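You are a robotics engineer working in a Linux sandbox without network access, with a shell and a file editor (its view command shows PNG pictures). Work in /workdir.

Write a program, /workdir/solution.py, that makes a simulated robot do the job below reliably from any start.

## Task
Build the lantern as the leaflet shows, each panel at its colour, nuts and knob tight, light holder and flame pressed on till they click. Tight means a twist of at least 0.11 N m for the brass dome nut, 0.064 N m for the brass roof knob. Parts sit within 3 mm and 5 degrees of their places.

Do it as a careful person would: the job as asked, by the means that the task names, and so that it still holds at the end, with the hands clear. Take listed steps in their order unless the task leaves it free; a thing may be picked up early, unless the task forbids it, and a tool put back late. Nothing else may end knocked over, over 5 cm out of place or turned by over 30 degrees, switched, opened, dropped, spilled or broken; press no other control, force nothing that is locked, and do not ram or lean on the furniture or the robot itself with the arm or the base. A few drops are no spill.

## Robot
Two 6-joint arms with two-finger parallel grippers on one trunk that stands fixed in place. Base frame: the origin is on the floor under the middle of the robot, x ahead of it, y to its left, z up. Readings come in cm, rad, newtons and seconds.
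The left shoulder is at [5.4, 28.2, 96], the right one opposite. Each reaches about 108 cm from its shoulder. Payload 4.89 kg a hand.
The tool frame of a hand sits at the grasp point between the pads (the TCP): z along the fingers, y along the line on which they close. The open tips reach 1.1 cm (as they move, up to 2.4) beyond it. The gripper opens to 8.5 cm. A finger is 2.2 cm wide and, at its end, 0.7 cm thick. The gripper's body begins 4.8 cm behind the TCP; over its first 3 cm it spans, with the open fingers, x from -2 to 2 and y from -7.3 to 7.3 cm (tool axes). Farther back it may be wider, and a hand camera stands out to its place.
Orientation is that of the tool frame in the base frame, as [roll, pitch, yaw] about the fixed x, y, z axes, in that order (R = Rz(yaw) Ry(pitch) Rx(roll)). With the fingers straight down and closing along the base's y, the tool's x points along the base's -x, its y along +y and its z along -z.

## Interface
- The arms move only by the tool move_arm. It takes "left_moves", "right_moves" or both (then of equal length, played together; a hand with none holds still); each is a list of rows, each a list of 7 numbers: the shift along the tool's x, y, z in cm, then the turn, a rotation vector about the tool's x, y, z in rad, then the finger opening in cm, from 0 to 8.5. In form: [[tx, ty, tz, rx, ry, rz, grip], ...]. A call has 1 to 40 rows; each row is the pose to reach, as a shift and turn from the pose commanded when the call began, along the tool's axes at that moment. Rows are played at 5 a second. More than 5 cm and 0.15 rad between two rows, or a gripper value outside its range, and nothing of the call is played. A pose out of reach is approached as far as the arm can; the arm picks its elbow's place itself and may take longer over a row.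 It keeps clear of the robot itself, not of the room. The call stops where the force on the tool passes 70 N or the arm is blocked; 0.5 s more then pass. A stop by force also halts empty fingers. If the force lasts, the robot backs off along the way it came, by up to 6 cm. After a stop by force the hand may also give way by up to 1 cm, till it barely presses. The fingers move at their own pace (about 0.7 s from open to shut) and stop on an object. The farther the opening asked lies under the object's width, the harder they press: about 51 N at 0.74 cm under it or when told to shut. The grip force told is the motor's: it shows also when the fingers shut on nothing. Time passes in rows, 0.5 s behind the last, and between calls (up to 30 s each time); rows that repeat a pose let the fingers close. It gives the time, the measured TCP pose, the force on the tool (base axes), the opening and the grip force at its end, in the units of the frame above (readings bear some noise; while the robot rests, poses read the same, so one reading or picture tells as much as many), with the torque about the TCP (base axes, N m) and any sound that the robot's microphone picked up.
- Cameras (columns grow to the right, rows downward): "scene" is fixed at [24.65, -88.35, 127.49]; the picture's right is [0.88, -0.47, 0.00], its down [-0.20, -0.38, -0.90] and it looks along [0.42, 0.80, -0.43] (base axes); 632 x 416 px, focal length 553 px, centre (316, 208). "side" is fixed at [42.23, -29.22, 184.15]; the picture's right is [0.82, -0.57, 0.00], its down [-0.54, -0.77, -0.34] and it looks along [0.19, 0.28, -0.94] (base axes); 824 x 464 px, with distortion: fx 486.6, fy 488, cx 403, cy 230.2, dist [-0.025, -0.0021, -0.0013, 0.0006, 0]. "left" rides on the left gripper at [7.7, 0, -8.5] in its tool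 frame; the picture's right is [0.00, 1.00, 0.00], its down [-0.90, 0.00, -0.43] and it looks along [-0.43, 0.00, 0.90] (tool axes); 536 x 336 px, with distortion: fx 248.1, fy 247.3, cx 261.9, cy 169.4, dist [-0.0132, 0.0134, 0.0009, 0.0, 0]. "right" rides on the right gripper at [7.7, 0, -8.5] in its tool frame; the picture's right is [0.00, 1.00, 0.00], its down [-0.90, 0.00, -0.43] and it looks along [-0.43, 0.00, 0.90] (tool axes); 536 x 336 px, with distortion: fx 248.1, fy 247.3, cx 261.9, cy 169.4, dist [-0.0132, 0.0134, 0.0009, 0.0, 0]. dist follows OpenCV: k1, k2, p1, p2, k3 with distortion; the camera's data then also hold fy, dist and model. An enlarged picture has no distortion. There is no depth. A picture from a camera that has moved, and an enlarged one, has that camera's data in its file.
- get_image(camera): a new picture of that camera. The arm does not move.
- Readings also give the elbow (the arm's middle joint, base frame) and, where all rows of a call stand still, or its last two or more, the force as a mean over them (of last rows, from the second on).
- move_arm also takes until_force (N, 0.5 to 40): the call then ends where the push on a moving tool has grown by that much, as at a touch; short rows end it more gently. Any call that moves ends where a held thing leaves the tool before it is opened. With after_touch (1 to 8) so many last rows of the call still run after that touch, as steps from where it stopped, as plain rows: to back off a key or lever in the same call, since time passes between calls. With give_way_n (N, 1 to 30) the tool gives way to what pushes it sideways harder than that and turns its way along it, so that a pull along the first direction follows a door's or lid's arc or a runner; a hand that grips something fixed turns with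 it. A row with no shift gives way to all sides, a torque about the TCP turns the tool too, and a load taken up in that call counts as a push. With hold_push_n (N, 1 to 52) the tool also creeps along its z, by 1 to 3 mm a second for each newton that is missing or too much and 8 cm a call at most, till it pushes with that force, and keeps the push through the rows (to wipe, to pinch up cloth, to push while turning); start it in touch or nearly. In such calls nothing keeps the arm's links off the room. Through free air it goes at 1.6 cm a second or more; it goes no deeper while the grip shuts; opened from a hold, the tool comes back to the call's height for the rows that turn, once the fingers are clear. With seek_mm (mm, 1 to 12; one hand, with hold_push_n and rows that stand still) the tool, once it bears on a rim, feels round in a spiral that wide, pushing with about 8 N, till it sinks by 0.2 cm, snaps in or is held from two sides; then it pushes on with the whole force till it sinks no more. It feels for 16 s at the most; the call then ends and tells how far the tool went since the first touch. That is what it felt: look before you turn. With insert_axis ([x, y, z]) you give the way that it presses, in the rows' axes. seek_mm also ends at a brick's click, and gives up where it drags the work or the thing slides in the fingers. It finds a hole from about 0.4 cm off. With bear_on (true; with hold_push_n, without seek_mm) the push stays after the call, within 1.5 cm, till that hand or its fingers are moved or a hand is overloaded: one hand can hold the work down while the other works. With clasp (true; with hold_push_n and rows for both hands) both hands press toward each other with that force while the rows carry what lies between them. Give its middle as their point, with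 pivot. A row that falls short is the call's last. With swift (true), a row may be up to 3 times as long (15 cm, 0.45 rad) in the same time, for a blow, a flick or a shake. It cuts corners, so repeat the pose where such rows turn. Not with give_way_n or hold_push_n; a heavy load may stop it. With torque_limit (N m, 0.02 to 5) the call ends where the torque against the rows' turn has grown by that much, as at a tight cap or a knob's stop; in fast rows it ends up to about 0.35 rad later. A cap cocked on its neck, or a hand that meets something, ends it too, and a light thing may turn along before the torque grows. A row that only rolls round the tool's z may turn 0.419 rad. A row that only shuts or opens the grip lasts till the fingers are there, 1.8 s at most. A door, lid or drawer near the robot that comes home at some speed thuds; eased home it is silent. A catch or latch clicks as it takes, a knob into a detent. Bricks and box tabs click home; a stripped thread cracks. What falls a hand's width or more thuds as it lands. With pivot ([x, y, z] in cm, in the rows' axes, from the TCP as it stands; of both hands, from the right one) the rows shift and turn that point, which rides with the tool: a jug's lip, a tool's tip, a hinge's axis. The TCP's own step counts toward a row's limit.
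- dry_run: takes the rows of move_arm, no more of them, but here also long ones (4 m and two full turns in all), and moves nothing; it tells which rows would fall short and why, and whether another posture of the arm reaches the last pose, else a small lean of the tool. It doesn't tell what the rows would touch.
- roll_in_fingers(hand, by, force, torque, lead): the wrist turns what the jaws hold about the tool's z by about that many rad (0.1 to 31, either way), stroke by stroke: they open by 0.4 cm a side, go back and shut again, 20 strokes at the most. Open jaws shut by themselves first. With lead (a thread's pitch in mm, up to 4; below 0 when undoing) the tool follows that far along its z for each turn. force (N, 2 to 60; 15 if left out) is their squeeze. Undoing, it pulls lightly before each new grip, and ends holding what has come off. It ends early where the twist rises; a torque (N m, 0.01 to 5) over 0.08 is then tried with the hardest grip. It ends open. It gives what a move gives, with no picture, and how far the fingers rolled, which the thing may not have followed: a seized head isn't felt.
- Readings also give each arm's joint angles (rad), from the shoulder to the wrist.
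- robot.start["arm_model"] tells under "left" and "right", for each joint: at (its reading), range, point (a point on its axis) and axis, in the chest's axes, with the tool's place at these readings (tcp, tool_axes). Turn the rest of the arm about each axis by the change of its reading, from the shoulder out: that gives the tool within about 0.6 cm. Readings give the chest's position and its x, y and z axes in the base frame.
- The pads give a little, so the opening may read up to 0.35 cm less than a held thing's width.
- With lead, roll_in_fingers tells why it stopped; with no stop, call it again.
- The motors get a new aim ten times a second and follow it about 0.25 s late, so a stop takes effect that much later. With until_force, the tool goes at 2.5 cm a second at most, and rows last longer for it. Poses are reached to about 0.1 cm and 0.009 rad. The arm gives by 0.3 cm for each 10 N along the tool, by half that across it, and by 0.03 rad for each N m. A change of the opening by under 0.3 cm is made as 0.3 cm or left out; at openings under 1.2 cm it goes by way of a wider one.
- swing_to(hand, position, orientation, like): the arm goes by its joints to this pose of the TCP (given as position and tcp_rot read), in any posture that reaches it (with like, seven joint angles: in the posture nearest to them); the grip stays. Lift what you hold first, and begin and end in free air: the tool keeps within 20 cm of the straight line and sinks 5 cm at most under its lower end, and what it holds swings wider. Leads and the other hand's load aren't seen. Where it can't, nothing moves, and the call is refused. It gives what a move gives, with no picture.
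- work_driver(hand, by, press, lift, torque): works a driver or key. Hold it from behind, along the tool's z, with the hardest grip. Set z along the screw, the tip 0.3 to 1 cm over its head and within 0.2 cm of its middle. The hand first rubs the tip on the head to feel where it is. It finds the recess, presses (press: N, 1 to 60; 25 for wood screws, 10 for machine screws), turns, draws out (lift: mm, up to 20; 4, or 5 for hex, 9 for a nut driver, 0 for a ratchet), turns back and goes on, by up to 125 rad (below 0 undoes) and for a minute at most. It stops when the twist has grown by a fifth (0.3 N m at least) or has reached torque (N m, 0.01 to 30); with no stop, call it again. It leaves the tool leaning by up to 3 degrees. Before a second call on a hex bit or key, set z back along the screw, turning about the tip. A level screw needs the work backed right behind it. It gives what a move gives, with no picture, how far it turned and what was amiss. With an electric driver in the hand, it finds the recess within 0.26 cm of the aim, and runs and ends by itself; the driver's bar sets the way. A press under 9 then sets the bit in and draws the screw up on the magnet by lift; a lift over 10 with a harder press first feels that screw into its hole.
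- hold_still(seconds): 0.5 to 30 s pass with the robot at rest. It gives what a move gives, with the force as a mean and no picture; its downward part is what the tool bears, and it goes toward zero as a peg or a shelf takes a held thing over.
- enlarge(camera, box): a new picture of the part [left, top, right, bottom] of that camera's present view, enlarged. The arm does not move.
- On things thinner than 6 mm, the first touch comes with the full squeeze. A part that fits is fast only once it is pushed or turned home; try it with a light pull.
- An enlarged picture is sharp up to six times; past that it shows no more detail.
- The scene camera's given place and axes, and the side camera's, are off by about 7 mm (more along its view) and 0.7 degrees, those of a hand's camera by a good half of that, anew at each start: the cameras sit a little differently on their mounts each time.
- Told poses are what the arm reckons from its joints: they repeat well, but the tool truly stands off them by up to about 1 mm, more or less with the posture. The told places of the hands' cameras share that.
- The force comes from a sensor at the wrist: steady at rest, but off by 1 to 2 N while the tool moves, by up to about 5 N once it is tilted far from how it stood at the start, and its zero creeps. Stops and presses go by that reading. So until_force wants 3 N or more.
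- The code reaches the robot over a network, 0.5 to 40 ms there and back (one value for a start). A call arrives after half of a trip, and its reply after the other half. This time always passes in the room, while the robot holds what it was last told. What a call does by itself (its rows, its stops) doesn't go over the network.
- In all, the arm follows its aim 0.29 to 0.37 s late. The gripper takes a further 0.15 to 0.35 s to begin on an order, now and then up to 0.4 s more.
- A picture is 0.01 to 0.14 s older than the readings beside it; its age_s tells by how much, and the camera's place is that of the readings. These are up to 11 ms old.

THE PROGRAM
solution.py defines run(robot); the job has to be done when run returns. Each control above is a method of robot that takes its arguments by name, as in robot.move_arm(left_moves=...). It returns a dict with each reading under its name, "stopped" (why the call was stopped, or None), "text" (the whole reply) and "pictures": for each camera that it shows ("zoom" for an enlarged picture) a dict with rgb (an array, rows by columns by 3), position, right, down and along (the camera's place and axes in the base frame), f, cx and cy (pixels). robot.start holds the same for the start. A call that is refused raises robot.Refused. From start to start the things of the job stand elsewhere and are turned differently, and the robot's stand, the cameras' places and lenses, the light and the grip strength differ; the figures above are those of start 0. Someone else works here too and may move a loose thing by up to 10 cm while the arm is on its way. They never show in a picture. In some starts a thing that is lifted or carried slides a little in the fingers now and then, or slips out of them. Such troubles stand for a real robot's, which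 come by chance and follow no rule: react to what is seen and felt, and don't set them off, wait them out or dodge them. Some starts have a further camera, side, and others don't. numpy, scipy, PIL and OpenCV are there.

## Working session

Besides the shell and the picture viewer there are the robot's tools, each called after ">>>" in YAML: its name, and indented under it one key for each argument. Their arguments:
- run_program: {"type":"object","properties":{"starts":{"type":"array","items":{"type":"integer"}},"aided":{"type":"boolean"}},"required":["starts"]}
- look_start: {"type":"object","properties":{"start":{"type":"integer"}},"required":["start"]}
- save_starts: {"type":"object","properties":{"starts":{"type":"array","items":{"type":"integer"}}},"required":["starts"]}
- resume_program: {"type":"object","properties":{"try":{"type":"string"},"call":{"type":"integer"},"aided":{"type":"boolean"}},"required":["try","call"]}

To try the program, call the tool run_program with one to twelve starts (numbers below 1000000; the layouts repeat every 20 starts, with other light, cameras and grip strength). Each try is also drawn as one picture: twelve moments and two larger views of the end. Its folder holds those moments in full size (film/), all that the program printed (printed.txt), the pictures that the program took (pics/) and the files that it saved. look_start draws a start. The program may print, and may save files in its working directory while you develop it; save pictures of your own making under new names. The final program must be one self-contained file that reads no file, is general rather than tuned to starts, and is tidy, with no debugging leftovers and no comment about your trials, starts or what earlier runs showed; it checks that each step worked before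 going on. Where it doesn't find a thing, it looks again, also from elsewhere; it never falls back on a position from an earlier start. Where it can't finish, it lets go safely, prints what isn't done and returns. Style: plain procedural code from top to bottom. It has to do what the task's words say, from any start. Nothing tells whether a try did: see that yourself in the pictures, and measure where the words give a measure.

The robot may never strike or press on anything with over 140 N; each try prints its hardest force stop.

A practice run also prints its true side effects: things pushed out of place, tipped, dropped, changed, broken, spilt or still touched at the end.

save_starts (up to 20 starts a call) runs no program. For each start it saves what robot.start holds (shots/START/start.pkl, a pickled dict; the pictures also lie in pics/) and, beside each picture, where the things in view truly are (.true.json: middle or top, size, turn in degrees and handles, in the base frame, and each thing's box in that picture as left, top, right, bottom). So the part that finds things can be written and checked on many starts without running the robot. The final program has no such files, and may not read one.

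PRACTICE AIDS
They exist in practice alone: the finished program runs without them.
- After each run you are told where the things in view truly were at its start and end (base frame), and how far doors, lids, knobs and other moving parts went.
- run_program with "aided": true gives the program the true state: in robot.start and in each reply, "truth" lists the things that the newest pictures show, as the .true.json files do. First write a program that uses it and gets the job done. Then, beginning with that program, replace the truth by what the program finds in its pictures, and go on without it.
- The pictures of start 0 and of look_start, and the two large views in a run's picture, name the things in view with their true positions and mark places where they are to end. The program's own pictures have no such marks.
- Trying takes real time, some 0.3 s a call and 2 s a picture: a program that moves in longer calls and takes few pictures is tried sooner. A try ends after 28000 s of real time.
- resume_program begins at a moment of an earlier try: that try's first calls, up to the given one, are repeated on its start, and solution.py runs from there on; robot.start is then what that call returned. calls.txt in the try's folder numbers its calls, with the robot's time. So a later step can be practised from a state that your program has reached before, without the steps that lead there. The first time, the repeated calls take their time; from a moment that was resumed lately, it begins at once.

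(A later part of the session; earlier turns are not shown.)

```bash
cd /workdir && ls runs | tail -30 && ls runs/031_start103 && wc -l src/*
```

```text
029_start78
029_start79
029_start80
029_start81
029_start82
029_start83
030_start84
030_start85
030_start86
030_start87
030_start88
030_start89
030_start90
030_start91
030_start92
030_start93
030_start94
030_start95
031_start100
031_start101
031_start102
031_start103
031_start104
031_start105
031_start106
031_start107
031_start96
031_start97
031_start98
031_start99
calls.txt
film
film.png
pics
printed.txt
solution.py
   100 src/core.py
   189 src/detect.py
   911 src/handle.py
   136 src/motion.py
   103 src/parts.py
   409 src/steps.py
   195 src/vision.py
  2043 total

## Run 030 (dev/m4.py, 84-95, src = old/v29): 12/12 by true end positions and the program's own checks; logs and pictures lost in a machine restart
```

```bash
cd /workdir && cat src/steps.py
```

```text
# ---------------------------------------------------------------- the lantern

SHOWS = 0.27                            # so much of a thing's outline has to show for it to count as seen


def on_base(z, xy=(0, 0, 0), yaw=0.0):
    return S['base'] @ frame(xy + z * UP, rz(yaw))


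def post_place(a, z=BASE_FLOOR):
    """Pose of the post that is turned by a on the base, so that its grooves face its neighbours."""
    return on_base(z, rz(a) @ (-5, 5, 0), a)


def all_round(T, turns):
    return [T @ M for M in standing(turns)]


def record(kind, T):
    S['done'].append((kind, inv(S['base']) @ T))
    S['built'] += [apply(inv(S['base']) @ T, piece) for piece in pieces_of(kind)]


def sight(wanted, hand='right'):
    """Measures things on the lantern, given as (kind, expected pose), from opposite sides. Gives (share, pose, views) for each."""
    targets = [(apply(T, POST_HEIGHT * UP), 2.2) if kind == 'post' else (middle(kind, T), size_of(kind) + 0.8) for kind, T in wanted]
    over = np.mean([point for point, _ in targets], 0)
    ahead = bearing(over - S['shoulder', hand])
    views = []
    for yaw in sorted((ahead + 1.4, ahead - 1.7), key=lambda a: abs(wrap(a - bearing(-S['aim', hand][:3, 0])))):
        travel(hand, above(hand, raised(down(over, yaw), 6)), grip=None if S['held', hand] else 8.5)
        views.append([look(hand, point, radius) for point, radius in targets])
    return [(*measure(kind, T, pair, FIRM if kind != 'post' else (0.3, 0.3, 0.15, 0.004, 0.004, 0.08)), pair)
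            for (kind, T), pair in zip(wanted, zip(*views))]


def refined(*wanted, hand='right'):
    """The poses of things on the lantern: as they are seen, or else as they are expected."""
    return [P if share > SHOWS else T for (_, T), (share, P, _) in zip(wanted, sight(wanted, hand))]


def rod_tops(corners):
    return [T[:3, 3] for T in refined(*[('rod', on_base(ROD_TOP, c)) for c in corners])]


def landmark():
    """The part that shows best where the lantern stands, and its height."""
    return ('top', POST_TOP) if any(kind == 'frame' for kind, _ in S['done']) else ('base', 0.0)


def find_lantern():
    """Measures anew where the lantern stands. Returns how far it has moved."""
    (kind, z), before = landmark(), S['base']
    (share, T, views), = sight([(kind, on_base(z))])
    if share < 0.6:
        searched, = sight([(kind, examine(kind, on_base(z), 11)[1])])
        tries = (share + 0.1, T), measure(kind, on_base(z), views, LOOSE, COARSE), searched, (SHOWS + 0.1, on_base(z))
        T = max(tries, key=lambda t: t[0])[1]
    yaw = bearing(before[:3, 0])
    S['base'] = frame(vec(*T[:2, 3], before[2, 3]), rz(yaw + wrap(bearing(T[:3, 0]) - yaw, QUARTER)))
    return max(norm(apply(S['base'], c) - apply(before, c)) for c in CORNERS)


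def seems_unmoved(hand):
    kind, z = landmark()
    share, T = measure(kind, on_base(z), [look(hand, on_base(z)[:3, 3], 10)], FIRM)
    return share > SHOWS and norm((T - on_base(z))[:2, 3]) < 0.4


def was_left_at(T):
    """Whether the part in question last left the fingers about over T."""
    return S['last'] is not None and not carrier() and norm((S['last'] - T)[:2, 3]) < 4


def is_there(kind, T, leeway=0.33):
    """Looks whether the part that last left the fingers sits at T."""
    share, P, views = sight([(kind, T)])[0] if was_left_at(T) else (0.0, T, None)
    if share < (0.42 if kind == 'light' else SHOWS):
        return False
    S['last'] = P = by_notches(P, views) if kind == 'post' else P
    miss = middle(kind, P) - middle(kind, T)
    square = kind not in ('post', 'frame', 'roof') or abs(wrap(bearing(P[:3, 0]) - bearing(T[:3, 0]))) < 0.3
    return square and norm(miss[:2]) < 0.45 and abs(miss[2]) < leeway and P[2, 2] > 0.997


def handiest(poses, width, hand='right'):
    """Of these tool poses, the one that leaves the hand and its wrist the most room."""
    tall = obstacles()
    poses = [G for G in poses if reachable(hand, G)]
    if not poses:
        raise Trouble('the hand cannot get to the place on the lantern')
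    return min(poses, key=lambda G: abs(posture(hand, G)[2]) - 0.3 * posture(hand, G)[0] - 3 * min(clearance(hand, G, width, tall), 2.5))


def hover(goals):
    """Brings the load to whichever of these poses, just over its seat, suits the hand best. Returns the tool's pose."""
    hand = carrier()
    kind, H = S['held', hand][0], check_hold(hand)
    G = handiest([raised(T @ inv(H), 2.5) for T in goals], opening(hand) + 1.2, hand)
    travel(hand, above(hand, G))
    if kind != 'frame' and not seems_unmoved(hand):
        if find_lantern() > 0.3:
            raise Trouble('the lantern has been moved')
        travel(hand, above(hand, G))
    G = bring(hand, raised(G, -2.5) @ H)
    if not is_ready(hand, *S['held', hand], goals):
        raise Trouble('the %s has slid in the fingers' % kind)
    short = lower(hand, 2.5)
    return raised(G, short + 0.4) if short > 0.2 else G


def enter(G, depth, push=3.0):
    """Lowers the load from G by depth. Where it lands on a rim, it pecks at places further and further round."""
    hand = carrier()
    kind, H = S['held', hand]
    spread, wide = (0.6 if kind in SIDES else 1, 1, 1), kind in ('frame', 'roof', *SIDES)
    for k in range(25):
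        far, twist = 0.06 * k ** 0.5, wide * wrap(1.5 * k + S['attempt'], 2.4)
        there = G @ H @ frame(far * np.cos(twist) * level(2.4 * k + S['attempt']) * spread, rz(far * np.sin(twist) / size_of(kind))) @ inv(H)
        go(hand, at_height(S['aim', hand], G[2, 3]), there)
        settle(hand, there)
        if lower(hand, S['aim', hand][2, 3] - G[2, 3] + depth, push, 0.12) < 0.2:
            return
    raise Trouble('the %s does not go in' % kind)


def seat(T, inward=0.0):
    """Lowers the load until it rests, which should be at the height of T. If it stops short, it is wiggled."""
    hand = carrier()
    kind, H = S['held', hand]

    def left():
        return (tcp(hand) @ H)[2, 3] - T[2, 3]

    if left() > 2.0:
        lower(hand, left() - 1.5, 8.0, 0.45)
    towards = inward * unit((S['base'][:3, 3] - tcp(hand)[:3, 3]) * (1, 1, 0) + 1e-9)
    for twist in (0.0, 0.04, -0.08, 0.04):
        play(hand, [shifted(S['aim', hand], np.r_[towards + 0.1 * UP, 0, 0, twist * (kind == 'post')])] * 2)
        lower(hand, left() + 0.6, 5.0, 0.15)
        if left() < 0.25:
            break
    if left() > 1.0 + 0.25 * np.ptp(corners_of(kind)[:, 2]):
        raise Trouble('the %s does not go down to its place' % kind)


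def leave(kind, T):
    let_go('right')
    if not is_there(kind, T):
        raise Trouble('the %s does not sit at its place' % kind)


def press(T, width, pushes, turns=4):
    """Presses on the point T with the fingertips, harder and harder, till it clicks. Returns how far above T they end."""
    G = handiest([P @ tips_at((0, 0, 0), 0, 0, width) for P in all_round(T, turns)], width)
    travel('right', raised(G, 4.0), grip=width)
    settle('right', raised(G, 4.0))
    touched = lower('right', S['aim', 'right'][2, 3] - G[2, 3] + 0.6, 5.0, 0.2) > 0.2
    for push in pushes:
        if touched and tcp('right')[2, 3] - G[2, 3] > -1.4 and not S['clicked']:
            yielding = frame(0.015 * force('right') * (1, 1, 0)) @ S['aim', 'right']
            play('right', [yielding] * 10, hold_push_n=push)
    high = tcp('right')[2, 3] - G[2, 3]
    ease('right')
    if width:
        set_fingers('right', 1.6)       # lest they hold what has come between them
    go('right', raised(S['aim', 'right'], 2.0))
    return high


def click_home(kind, T, top, width):
    if not S['clicked']:
        press(raised(T, top), width, (12, 22, 32, 42, 50))
    if not (S['clicked'] and is_there(kind, T)):
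        raise Trouble('the %s does not click home' % kind)
    record(kind, T)


def put_holder():
    if not (S['clicked'] or is_there('holder', on_base(BASE_FLOOR + 0.1))):
        find_lantern()
        goals = all_round(on_base(2.8), 24)
        fetch('holder', goals)
        enter(hover(goals), 0.75, 10.0)
        lower('right', 0.8, 4.0, 0.15)
        let_go('right')
    click_home('holder', on_base(BASE_FLOOR), 0.5, 1.3)


def draw_near():
    """Slides the lantern, by the holder, as far as it takes for the right hand to reach over all four rods."""
    tops = [down(on_base(ROD_TOP + 13.5, c)[:3, 3]) for c in CORNERS]
    way = next((d for d in np.arange(0, 9, 0.5) if all(posture('right', frame((-d, 0, 0)) @ T)[0] > 0.7 for T in tops)), 9)
    if way > 0.5:
        width, height = GRIPS['holder']
        G = handiest([on_base(BASE_FLOOR) @ tips_at(height * UP, a, 0, width) for a in SIDES.values()], width + 1.2)
        travel('right', raised(G, 2.0), grip=width + 1.2)
        if lower('right', 2.0) > 0.3:
            raise Trouble('something is in the way of the fingers at the holder')
        set_fingers('right', 0.0)
        go('right', frame((-way, 0, 0)) @ S['aim', 'right'], step=0.4)
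        S['base'] = frame((-way, 0, 0)) @ S['base']
        set_fingers('right', width + 1.2)
        find_lantern()


def put_light():
    if not is_there('light', on_base(2.3)):
        goals = all_round(raised(flatten(*refined(('holder', on_base(BASE_FLOOR)))), 1.8), 24)
        fetch('light', goals)
        enter(hover(goals), 0.95)
        lower('right', 0.9, 4.0, 0.15)
        leave('light', on_base(2.3))
    record('light', on_base(2.3))


def put_flame():
    T = flatten(*refined(('light', on_base(2.3))))
    if not (S['clicked'] or is_there('flame', on_base(4.85))):
        goals = all_round(raised(T, 3.45), 24)
        fetch('flame', goals)
        enter(hover(goals), 0.85, 10.0)
        lower('right', 0.7, 4.0, 0.15)
        let_go('right')
    click_home('flame', frame(vec(*T[:2, 3], on_base(4.68)[2, 3]), S['base'][:3, :3]), 2.05, 0.7)


def put_post(a):
    if not is_there('post', post_place(a)):
        goals = [frame(rod_tops([rz(a) @ (-5, 5, 0)])[0] + 0.4 * UP, post_place(a)[:3, :3])]
        fetch('post', goals)
        enter(hover(goals), 1.2)
        seat(post_place(a), 0.05)
        leave('post', post_place(a))
    record('post', post_place(a))


def grooves(hand, a):
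    """The poses of a panel just over the grooves on the side that faces a. Each hand measures them for itself."""
    posts = refined(('post', post_place(a - QUARTER)), ('post', post_place(a + np.pi)), hand=hand)
    ends = apply(posts[0], (0.85, 0, POST_HEIGHT)), apply(posts[1], (0, -0.85, POST_HEIGHT))
    return all_round(frame((ends[0] + ends[1]) / 2 + 0.4 * UP, rz(bearing(ends[0] - ends[1]) - QUARTER)), 2)


def put_panel(colour):
    a = SIDES[colour]
    place = on_base(BASE_FLOOR, 5 * level(a), a)
    if not was_left_at(place):
        hands = [carrier()] if carrier() else [hand for hand in ('right', 'left') if posture(hand, down(place[:3, 3] + 20 * UP))[0] > -10]
        goals = {hand: grooves(hand, a) for hand in hands}
        fetch(colour, goals[hands[0]])
        enter(hover(goals.get(carrier()) or grooves(carrier(), a)), 1.2)
        seat(place)
        let_go(carrier())
    elif not is_there(colour, place, 0.6):
        S['last'] = frame(4.5 * level(bearing(place[:3, 0]))) @ place
        raise Trouble('the %s panel is not in its grooves' % colour)
    if abs(press(raised(place, PANEL_HEIGHT), 0.0, (10,), 2)) > 0.33:
        S['last'] = frame(4.5 * level(bearing(place[:3, 0]))) @ place
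        raise Trouble('the %s panel does not sit at its place' % colour)
    record(colour, place)


def square_posts():
    """Turns back any post that the panels have twisted, holding it by the strip of its top that is outside them."""
    for _ in range(3):
        find_lantern()
        posts = zip(SIDES.values(), refined(*[('post', post_place(a)) for a in SIDES.values()]))
        twisted = [(a, T) for a, T in posts if abs(wrap(bearing(T[:3, 0]) - bearing(post_place(a)[:3, 0]), QUARTER)) > 0.045]
        if not twisted:
            return
        for a, T in twisted:
            square = frame(T[:3, 3], post_place(a)[:3, :3])
            G = handiest([square @ tips_at((*xy, POST_HEIGHT - 1.0), yaw + b, 0, 2.2)
                          for xy, yaw in (((0, 1.55), QUARTER), ((-1.55, 0), 0)) for b in (0, np.pi)], 3.0)
            travel('right', raised(G, 3.5), grip=3.0)
            settle('right', raised(G, 3.5))
            if lower('right', 3.5) < 0.3:
                set_fingers('right', 2.0)
                set_fingers('right', 3.0)


def put_frame():
    if not is_there('frame', on_base(POST_TOP)):
        tops = np.array(rod_tops(CORNERS))
        arms = (tops - tops.mean(0)) @ (1, 1j, 0) / (np.array(CORNERS) @ (1, 1j, 0))
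        goals = all_round(frame(tops.mean(0) + 0.4 * UP, rz(np.angle(arms.mean()))), 4)
        fetch('frame', goals)
        enter(hover(goals), 1.2)
        seat(on_base(POST_TOP))
        leave('frame', on_base(POST_TOP))
    record('frame', on_base(POST_TOP))


def screw_on(kind, T, top, torque):
    """Sets a nut or knob on the thread that ends at top, and turns it down to T until it is tight."""
    width, height = GRIPS[kind]
    seated = frame(vec(*top[:2], T[2, 3])) @ tips_at((height + 0.05) * UP, 0, 0, width)
    if is_there(kind, raised(T, 0.25), 0.5):
        G = handiest([shifted(seated, (0, 0, 0.25, 0, 0, a)) for a in np.arange(12) * np.pi / 6], width + 1.2)
        travel('right', raised(G, 2.5), grip=width + 1.2)
        lower('right', 2.5)
    else:
        goals = all_round(frame(top + 0.4 * UP), 12)
        fetch(kind, goals)
        settle('right', hover(goals))
        lower('right', 1.6, 3.0, 0.1)
        part_with('right')
    for _ in range(7):
        before = tcp('right')
        reply = note(S['robot'].roll_in_fingers(hand='right', by=13, force=15, torque=torque, lead=0.8))
        S['aim', 'right'], S['grip', 'right'] = tcp('right'), opening('right')
        if reply['stopped']:
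            break
        lower('right', tcp('right')[2, 3] - max(before[2, 3] - 0.16, seated[2, 3]), 3.0, 0.1)
        settle('right', before)
    if 'torque asked for' not in (reply['stopped'] or '') or not is_there(kind, T):
        raise Trouble('the %s does not go tight' % kind)
    record(kind, T)


def put_nut(corner):
    screw_on('nut', on_base(FRAME_TOP, corner), rod_tops([corner])[0], 0.16)


def put_roof():
    if not is_there('roof', on_base(ROOF_FOOT)):
        goals = all_round(raised(flatten(*refined(('frame', on_base(POST_TOP)))), 1.4), 4)
        fetch('roof', goals)
        enter(hover(goals), 0.95)
        seat(on_base(ROOF_FOOT))
        leave('roof', on_base(ROOF_FOOT))
    record('roof', on_base(ROOF_FOOT))


def put_knob():
    screw_on('knob', on_base(ROOF_FOOT + 3.96), refined(('roof', on_base(ROOF_FOOT)))[0][:3, 3] + 4.85 * UP, 0.1)


# ---------------------------------------------------------------- the job

def back_off():
    """Opens empty fingers and lifts the hands. If both are empty, the lantern is measured anew, as it may have been pushed."""
    for hand in ('right', 'left'):
        if not S['held', hand] and S['grip', hand] < opening(hand) + 0.1:
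            let_go(hand)
        go(hand, above(hand, S['aim', hand]))
    if 'leaflet' in S and not carrier():
        find_lantern()


def persist(step, *arguments):
    """Does a step. When it goes wrong, the hands back off and it begins again from where things now are."""
    S.update(last=None, tried=[], clicked=False)
    troubles = []
    while len(troubles) < 16 and sum('not to be found' in trouble for trouble in troubles) < 2:
        S['attempt'] = len(troubles)
        try:
            if troubles:
                print('Trying again at %d s, as %s.' % (S['now']['time'], troubles[-1]))
                back_off()
            return step(*arguments)
        except (Trouble, S['robot'].Refused) as trouble:
            troubles.append(str(trouble))
    raise Trouble(troubles[-1])


def get_bearings():
    S['base'] = calibrate('right', 'base')
    S['leaflet'] = S['base'][:3, 3] + (14.5, 0, 0)
    take_stock(survey(*lookouts('roof')[0]), ['roof'])
    calibrate('left', 'post', S['base'][2, 3] + TRAY - TABLE)
    take_stock(survey(*lookouts('post')[0]), ['post', *SIDES])


def stand_clear():
    """Puts down whatever a hand still holds, and takes both hands away from the lantern."""
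    if carrier() and S['width', carrier()] > 7:
        hand_over(carrier(), [])
    if carrier():
        set_down(carrier())
    park('left')
    park('right')


JOB = [('finding the base', get_bearings), ('light holder', put_holder), ('drawing the base near', draw_near),
       ('tea light', put_light), ('flame', put_flame),
       *[('post', put_post, a) for a in (-QUARTER, np.pi, 0.0, QUARTER)],
       *[(colour + ' panel', put_panel, colour) for colour in ('blue', 'yellow', 'pink', 'green')],
       ('squaring the posts', square_posts), ('top frame', put_frame),
       *[('nut', put_nut, CORNERS[k]) for k in (0, 3, 1, 2)], ('roof', put_roof), ('knob', put_knob)]


def run(robot):
    begin(robot)
    for number, (_, step, *arguments) in enumerate(JOB):
        try:
            persist(step, *arguments)
        except Trouble as trouble:
            print('Stopped: %s. Not done: %s.' % (trouble, ', '.join(name for name, *_ in JOB[number:])))
            break
    else:
        print('The lantern is built.')
    try:
        persist(stand_clear)
    except Trouble as trouble:
        print('The hands could not be taken away: %s.' % trouble)
```

View /workdir/runs/031_start103/film.png

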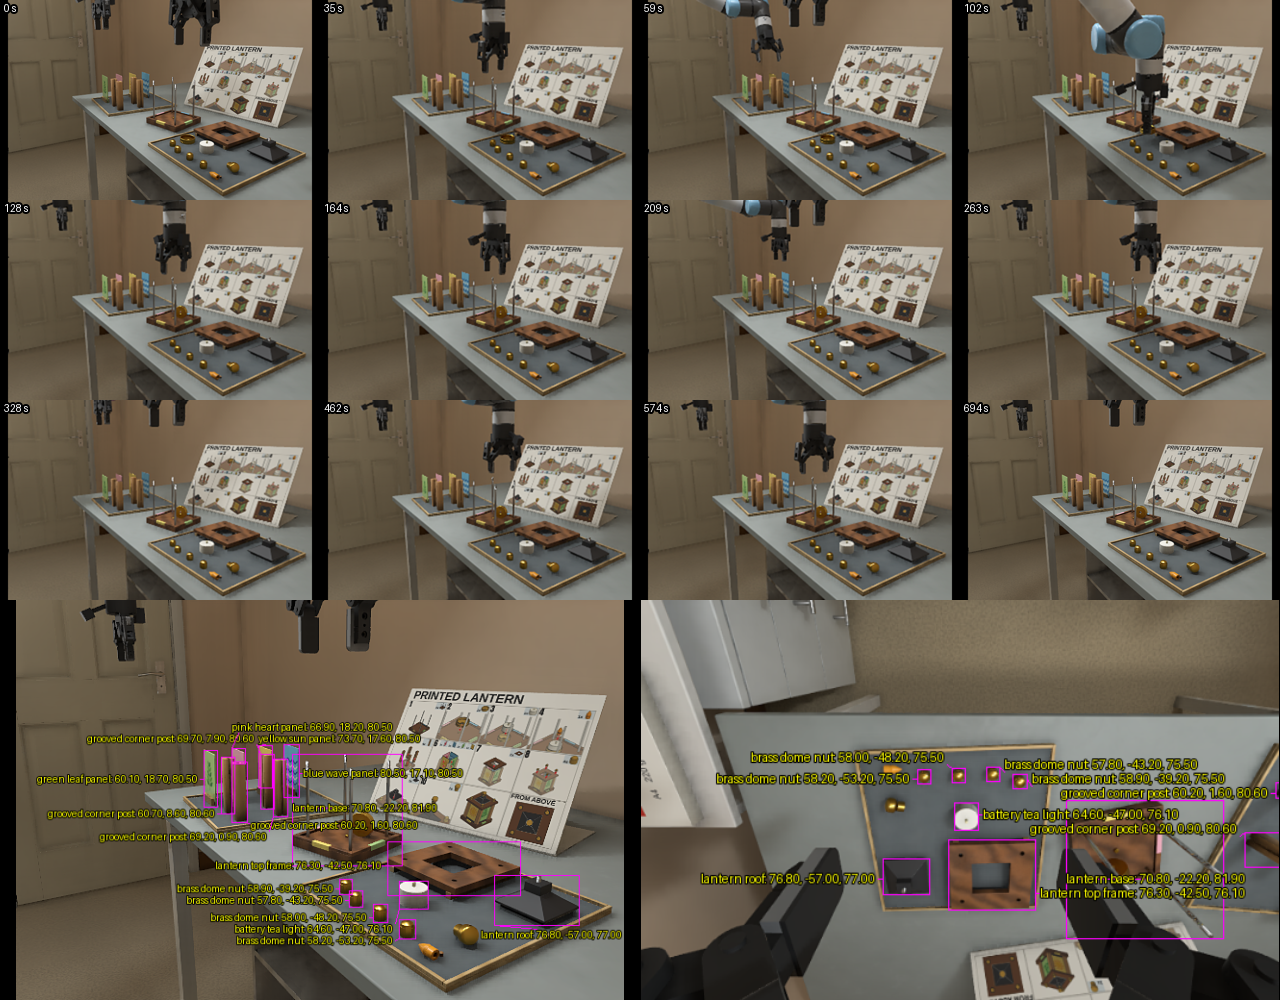

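```bash
cd /workdir && cat runs/031_start103/printed.txt | head -20; cut -c1-110 runs/031_start103/calls.txt | sed -n 1,140p | awk '{print $1,$2,$3,$4,$5}' | tr '\n' ';' | cut -c1-5000; ls runs/031_start103/pics | grep png | tr '\n' ' '
```

```text
Trying again at 112 s, as the holder slipped out of the fingers.
Trying again at 400 s, as the holder is not to be found.
Stopped: the holder is not to be found. Not done: light holder, drawing the base near, tea light, flame, post, post, post, post, blue panel, yellow panel, pink panel, green panel, squaring the posts, top frame, nut, nut, nut, nut, roof, knob.
1 3.0 s move_arm ;2 5.6 s move_arm ;3 5.6 s enlarge ;4 24.7 s move_arm ;5 24.7 s enlarge ;6 26.5 s move_arm ;7 26.5 s enlarge ;8 29.9 s move_arm ;9 30.0 s enlarge ;10 33.4 s move_arm ;11 33.4 s enlarge ;12 35.4 s move_arm ;13 35.4 s enlarge ;14 38.4 s move_arm ;15 38.4 s enlarge ;16 42.0 s move_arm ;17 42.0 s enlarge ;18 44.3 s move_arm ;19 47.1 s move_arm ;20 47.1 s enlarge ;21 50.4 s move_arm ;22 50.4 s enlarge ;23 52.4 s move_arm ;24 52.4 s enlarge ;25 55.8 s move_arm ;26 55.8 s enlarge ;27 59.2 s move_arm ;28 59.2 s enlarge ;29 61.0 s move_arm ;30 61.0 s enlarge ;31 64.0 s move_arm ;32 64.1 s enlarge ;33 66.3 s move_arm ;34 66.3 s enlarge ;35 73.4 s move_arm ;36 76.5 s move_arm ;37 76.5 s enlarge ;38 81.3 s move_arm ;39 82.5 s move_arm ;40 82.6 s enlarge ;41 86.0 s move_arm ;42 86.0 s enlarge ;43 89.9 s move_arm ;44 89.9 s enlarge ;45 93.1 s move_arm ;46 93.1 s enlarge ;47 95.3 s move_arm ;48 96.9 s move_arm ;49 96.9 s enlarge ;50 98.5 s move_arm ;51 100.3 s move_arm ;52 102.3 s move_arm ;53 102.3 s enlarge ;54 105.8 s move_arm ;55 107.8 s move_arm ;56 110.0 s move_arm ;57 110.0 s enlarge ;58 110.0 s enlarge ;59 112.0 s move_arm ;60 112.0 s enlarge ;61 112.9 s move_arm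 ;62 114.7 s move_arm ;63 116.1 s move_arm ;64 117.3 s move_arm ;65 118.3 s move_arm ;66 121.3 s move_arm ;67 121.3 s enlarge ;68 126.1 s move_arm ;69 127.3 s move_arm ;70 127.3 s enlarge ;71 128.3 s move_arm ;72 128.4 s enlarge ;73 133.2 s move_arm ;74 134.3 s move_arm ;75 134.3 s enlarge ;76 135.4 s move_arm ;77 135.4 s enlarge ;78 140.2 s move_arm ;79 141.3 s move_arm ;80 141.4 s enlarge ;81 144.8 s move_arm ;82 144.8 s enlarge ;83 148.6 s move_arm ;84 148.6 s enlarge ;85 153.8 s move_arm ;86 155.2 s move_arm ;87 155.2 s enlarge ;88 160.9 s move_arm ;89 160.9 s enlarge ;90 164.1 s move_arm ;91 164.1 s enlarge ;92 166.5 s move_arm ;93 166.5 s enlarge ;94 170.3 s move_arm ;95 170.3 s enlarge ;96 173.5 s move_arm ;97 173.5 s enlarge ;98 176.7 s move_arm ;99 176.7 s enlarge ;100 179.9 s move_arm ;101 179.9 s enlarge ;102 182.9 s move_arm ;103 183.0 s enlarge ;104 185.6 s move_arm ;105 185.6 s enlarge ;106 188.5 s move_arm ;107 188.6 s enlarge ;108 191.6 s move_arm ;109 191.6 s enlarge ;110 196.8 s move_arm ;111 196.8 s enlarge ;112 199.6 s move_arm ;113 202.4 s move_arm ;114 202.4 s enlarge ;115 205.7 s move_arm ;116 205.7 s enlarge ;117 208.9 s move_arm ;118 208.9 s enlarge ;119 212.1 s move_arm ;120 212.1 s enlarge ;121 215.3 s move_arm ;122 215.3 s enlarge ;123 218.1 s move_arm ;124 219.1 s move_arm ;125 219.1 s enlarge ;126 222.4 s move_arm ;127 222.4 s enlarge ;128 225.6 s move_arm ;129 225.6 s enlarge ;130 227.3 s move_arm ;131 227.3 s enlarge ;132 230.5 s move_arm ;133 230.5 s enlarge ;134 233.7 s move_arm ;135 233.7 s enlarge ;136 236.2 s move_arm ;137 236.2 s enlarge ;138 239.4 s move_arm ;139 239.4 s enlarge ;140 242.6 s move_arm ;
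000_left.png 000_right.png 000_scene.png 000_side.png 004_zoom.png 007_zoom.png 009_zoom.png 012_zoom.png 014_zoom.png 017_zoom.png 019_zoom.png 022_zoom.png 026_zoom.png 028_zoom.png 031_zoom.png 033_zoom.png 036_zoom.png 038_zoom.png 040_zoom.png 043_zoom.png 047_zoom.png 051_zoom.png 053_zoom.png 056_zoom.png 058_zoom.png 062_zoom.png 067_zoom.png 072_zoom.png 073_zoom.png 075_zoom.png 084_zoom.png 087_zoom.png 090_zoom.png 093_zoom.png 096_zoom.png 099_zoom.png 102_zoom.png 104_zoom.png 108_zoom.png 110_zoom.png 113_zoom.png 115_zoom.png 117_zoom.png 120_zoom.png 122_zoom.png 124_zoom.png 127_zoom.png 129_zoom.png 131_zoom.png 133_zoom.png 136_zoom.png 139_zoom.png 141_zoom.png 144_zoom.png 146_zoom.png 148_zoom.png 151_zoom.png 154_zoom.png 156_zoom.png 158_zoom.png 160_zoom.png 162_zoom.png 165_zoom.png 167_zoom.png 169_zoom.png 171_zoom.png 174_zoom.png 176_zoom.png 179_zoom.png 182_zoom.png 184_zoom.png 186_zoom.png 189_zoom.png 192_zoom.png 194_zoom.png 196_zoom.png 198_zoom.png 200_zoom.png 203_zoom.png 205_zoom.png 207_zoom.png 209_zoom.png 211_zoom.png 214_zoom.png 216_zoom.png 218_zoom.png 220_zoom.png 224_zoom.png 227_zoom.png 229_zoom.png 231_zoom.png 233_zoom.png 235_zoom.png 238_zoom.png 241_zoom.png 244_zoom.png 246_zoom.png 248_zoom.png 250_zoom.png 253_zoom.png 255_zoom.png 257_zoom.png 259_zoom.png 261_zoom.png 263_zoom.png 265_zoom.png 268_zoom.png 270_zoom.png 272_zoom.png 275_zoom.png 284_zoom.png 287_zoom.png 289_zoom.png 292_zoom.png 294_zoom.png 297_zoom.png 300_zoom.png 302_zoom.png 305_zoom.png 307_zoom.png 309_zoom.png 311_zoom.png 314_zoom.png 316_zoom.png 318_zoom.png 320_zoom.png 322_zoom.png 324_zoom.png 326_zoom.png 328_zoom.png 331_zoom.png 334_zoom.png 337_zoom.png 339_zoom.png 341_zoom.png 343_zoom.png 346_zoom.png 349_zoom.png 351_zoom.png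 353_zoom.png 355_zoom.png 357_zoom.png 360_zoom.png 362_zoom.png 365_zoom.png 367_zoom.png 370_zoom.png 372_zoom.png 375_zoom.png 377_zoom.png 379_zoom.png 381_zoom.png 384_zoom.png 387_zoom.png 389_zoom.png 391_zoom.png 393_zoom.png 395_zoom.png 397_zoom.png 399_zoom.png 401_zoom.png 403_zoom.png 405_zoom.png 408_zoom.png 410_zoom.png 412_zoom.png 414_zoom.png 417_zoom.png 420_zoom.png 422_zoom.png 424_zoom.png 426_zoom.png 429_zoom.png 431_zoom.png 434_zoom.png 436_zoom.png 438_zoom.png 440_zoom.png 443_zoom.png 445_zoom.png 447_zoom.png 449_zoom.png 451_zoom.png 454_zoom.png 456_zoom.png 458_zoom.png 460_zoom.png 463_zoom.png 
```

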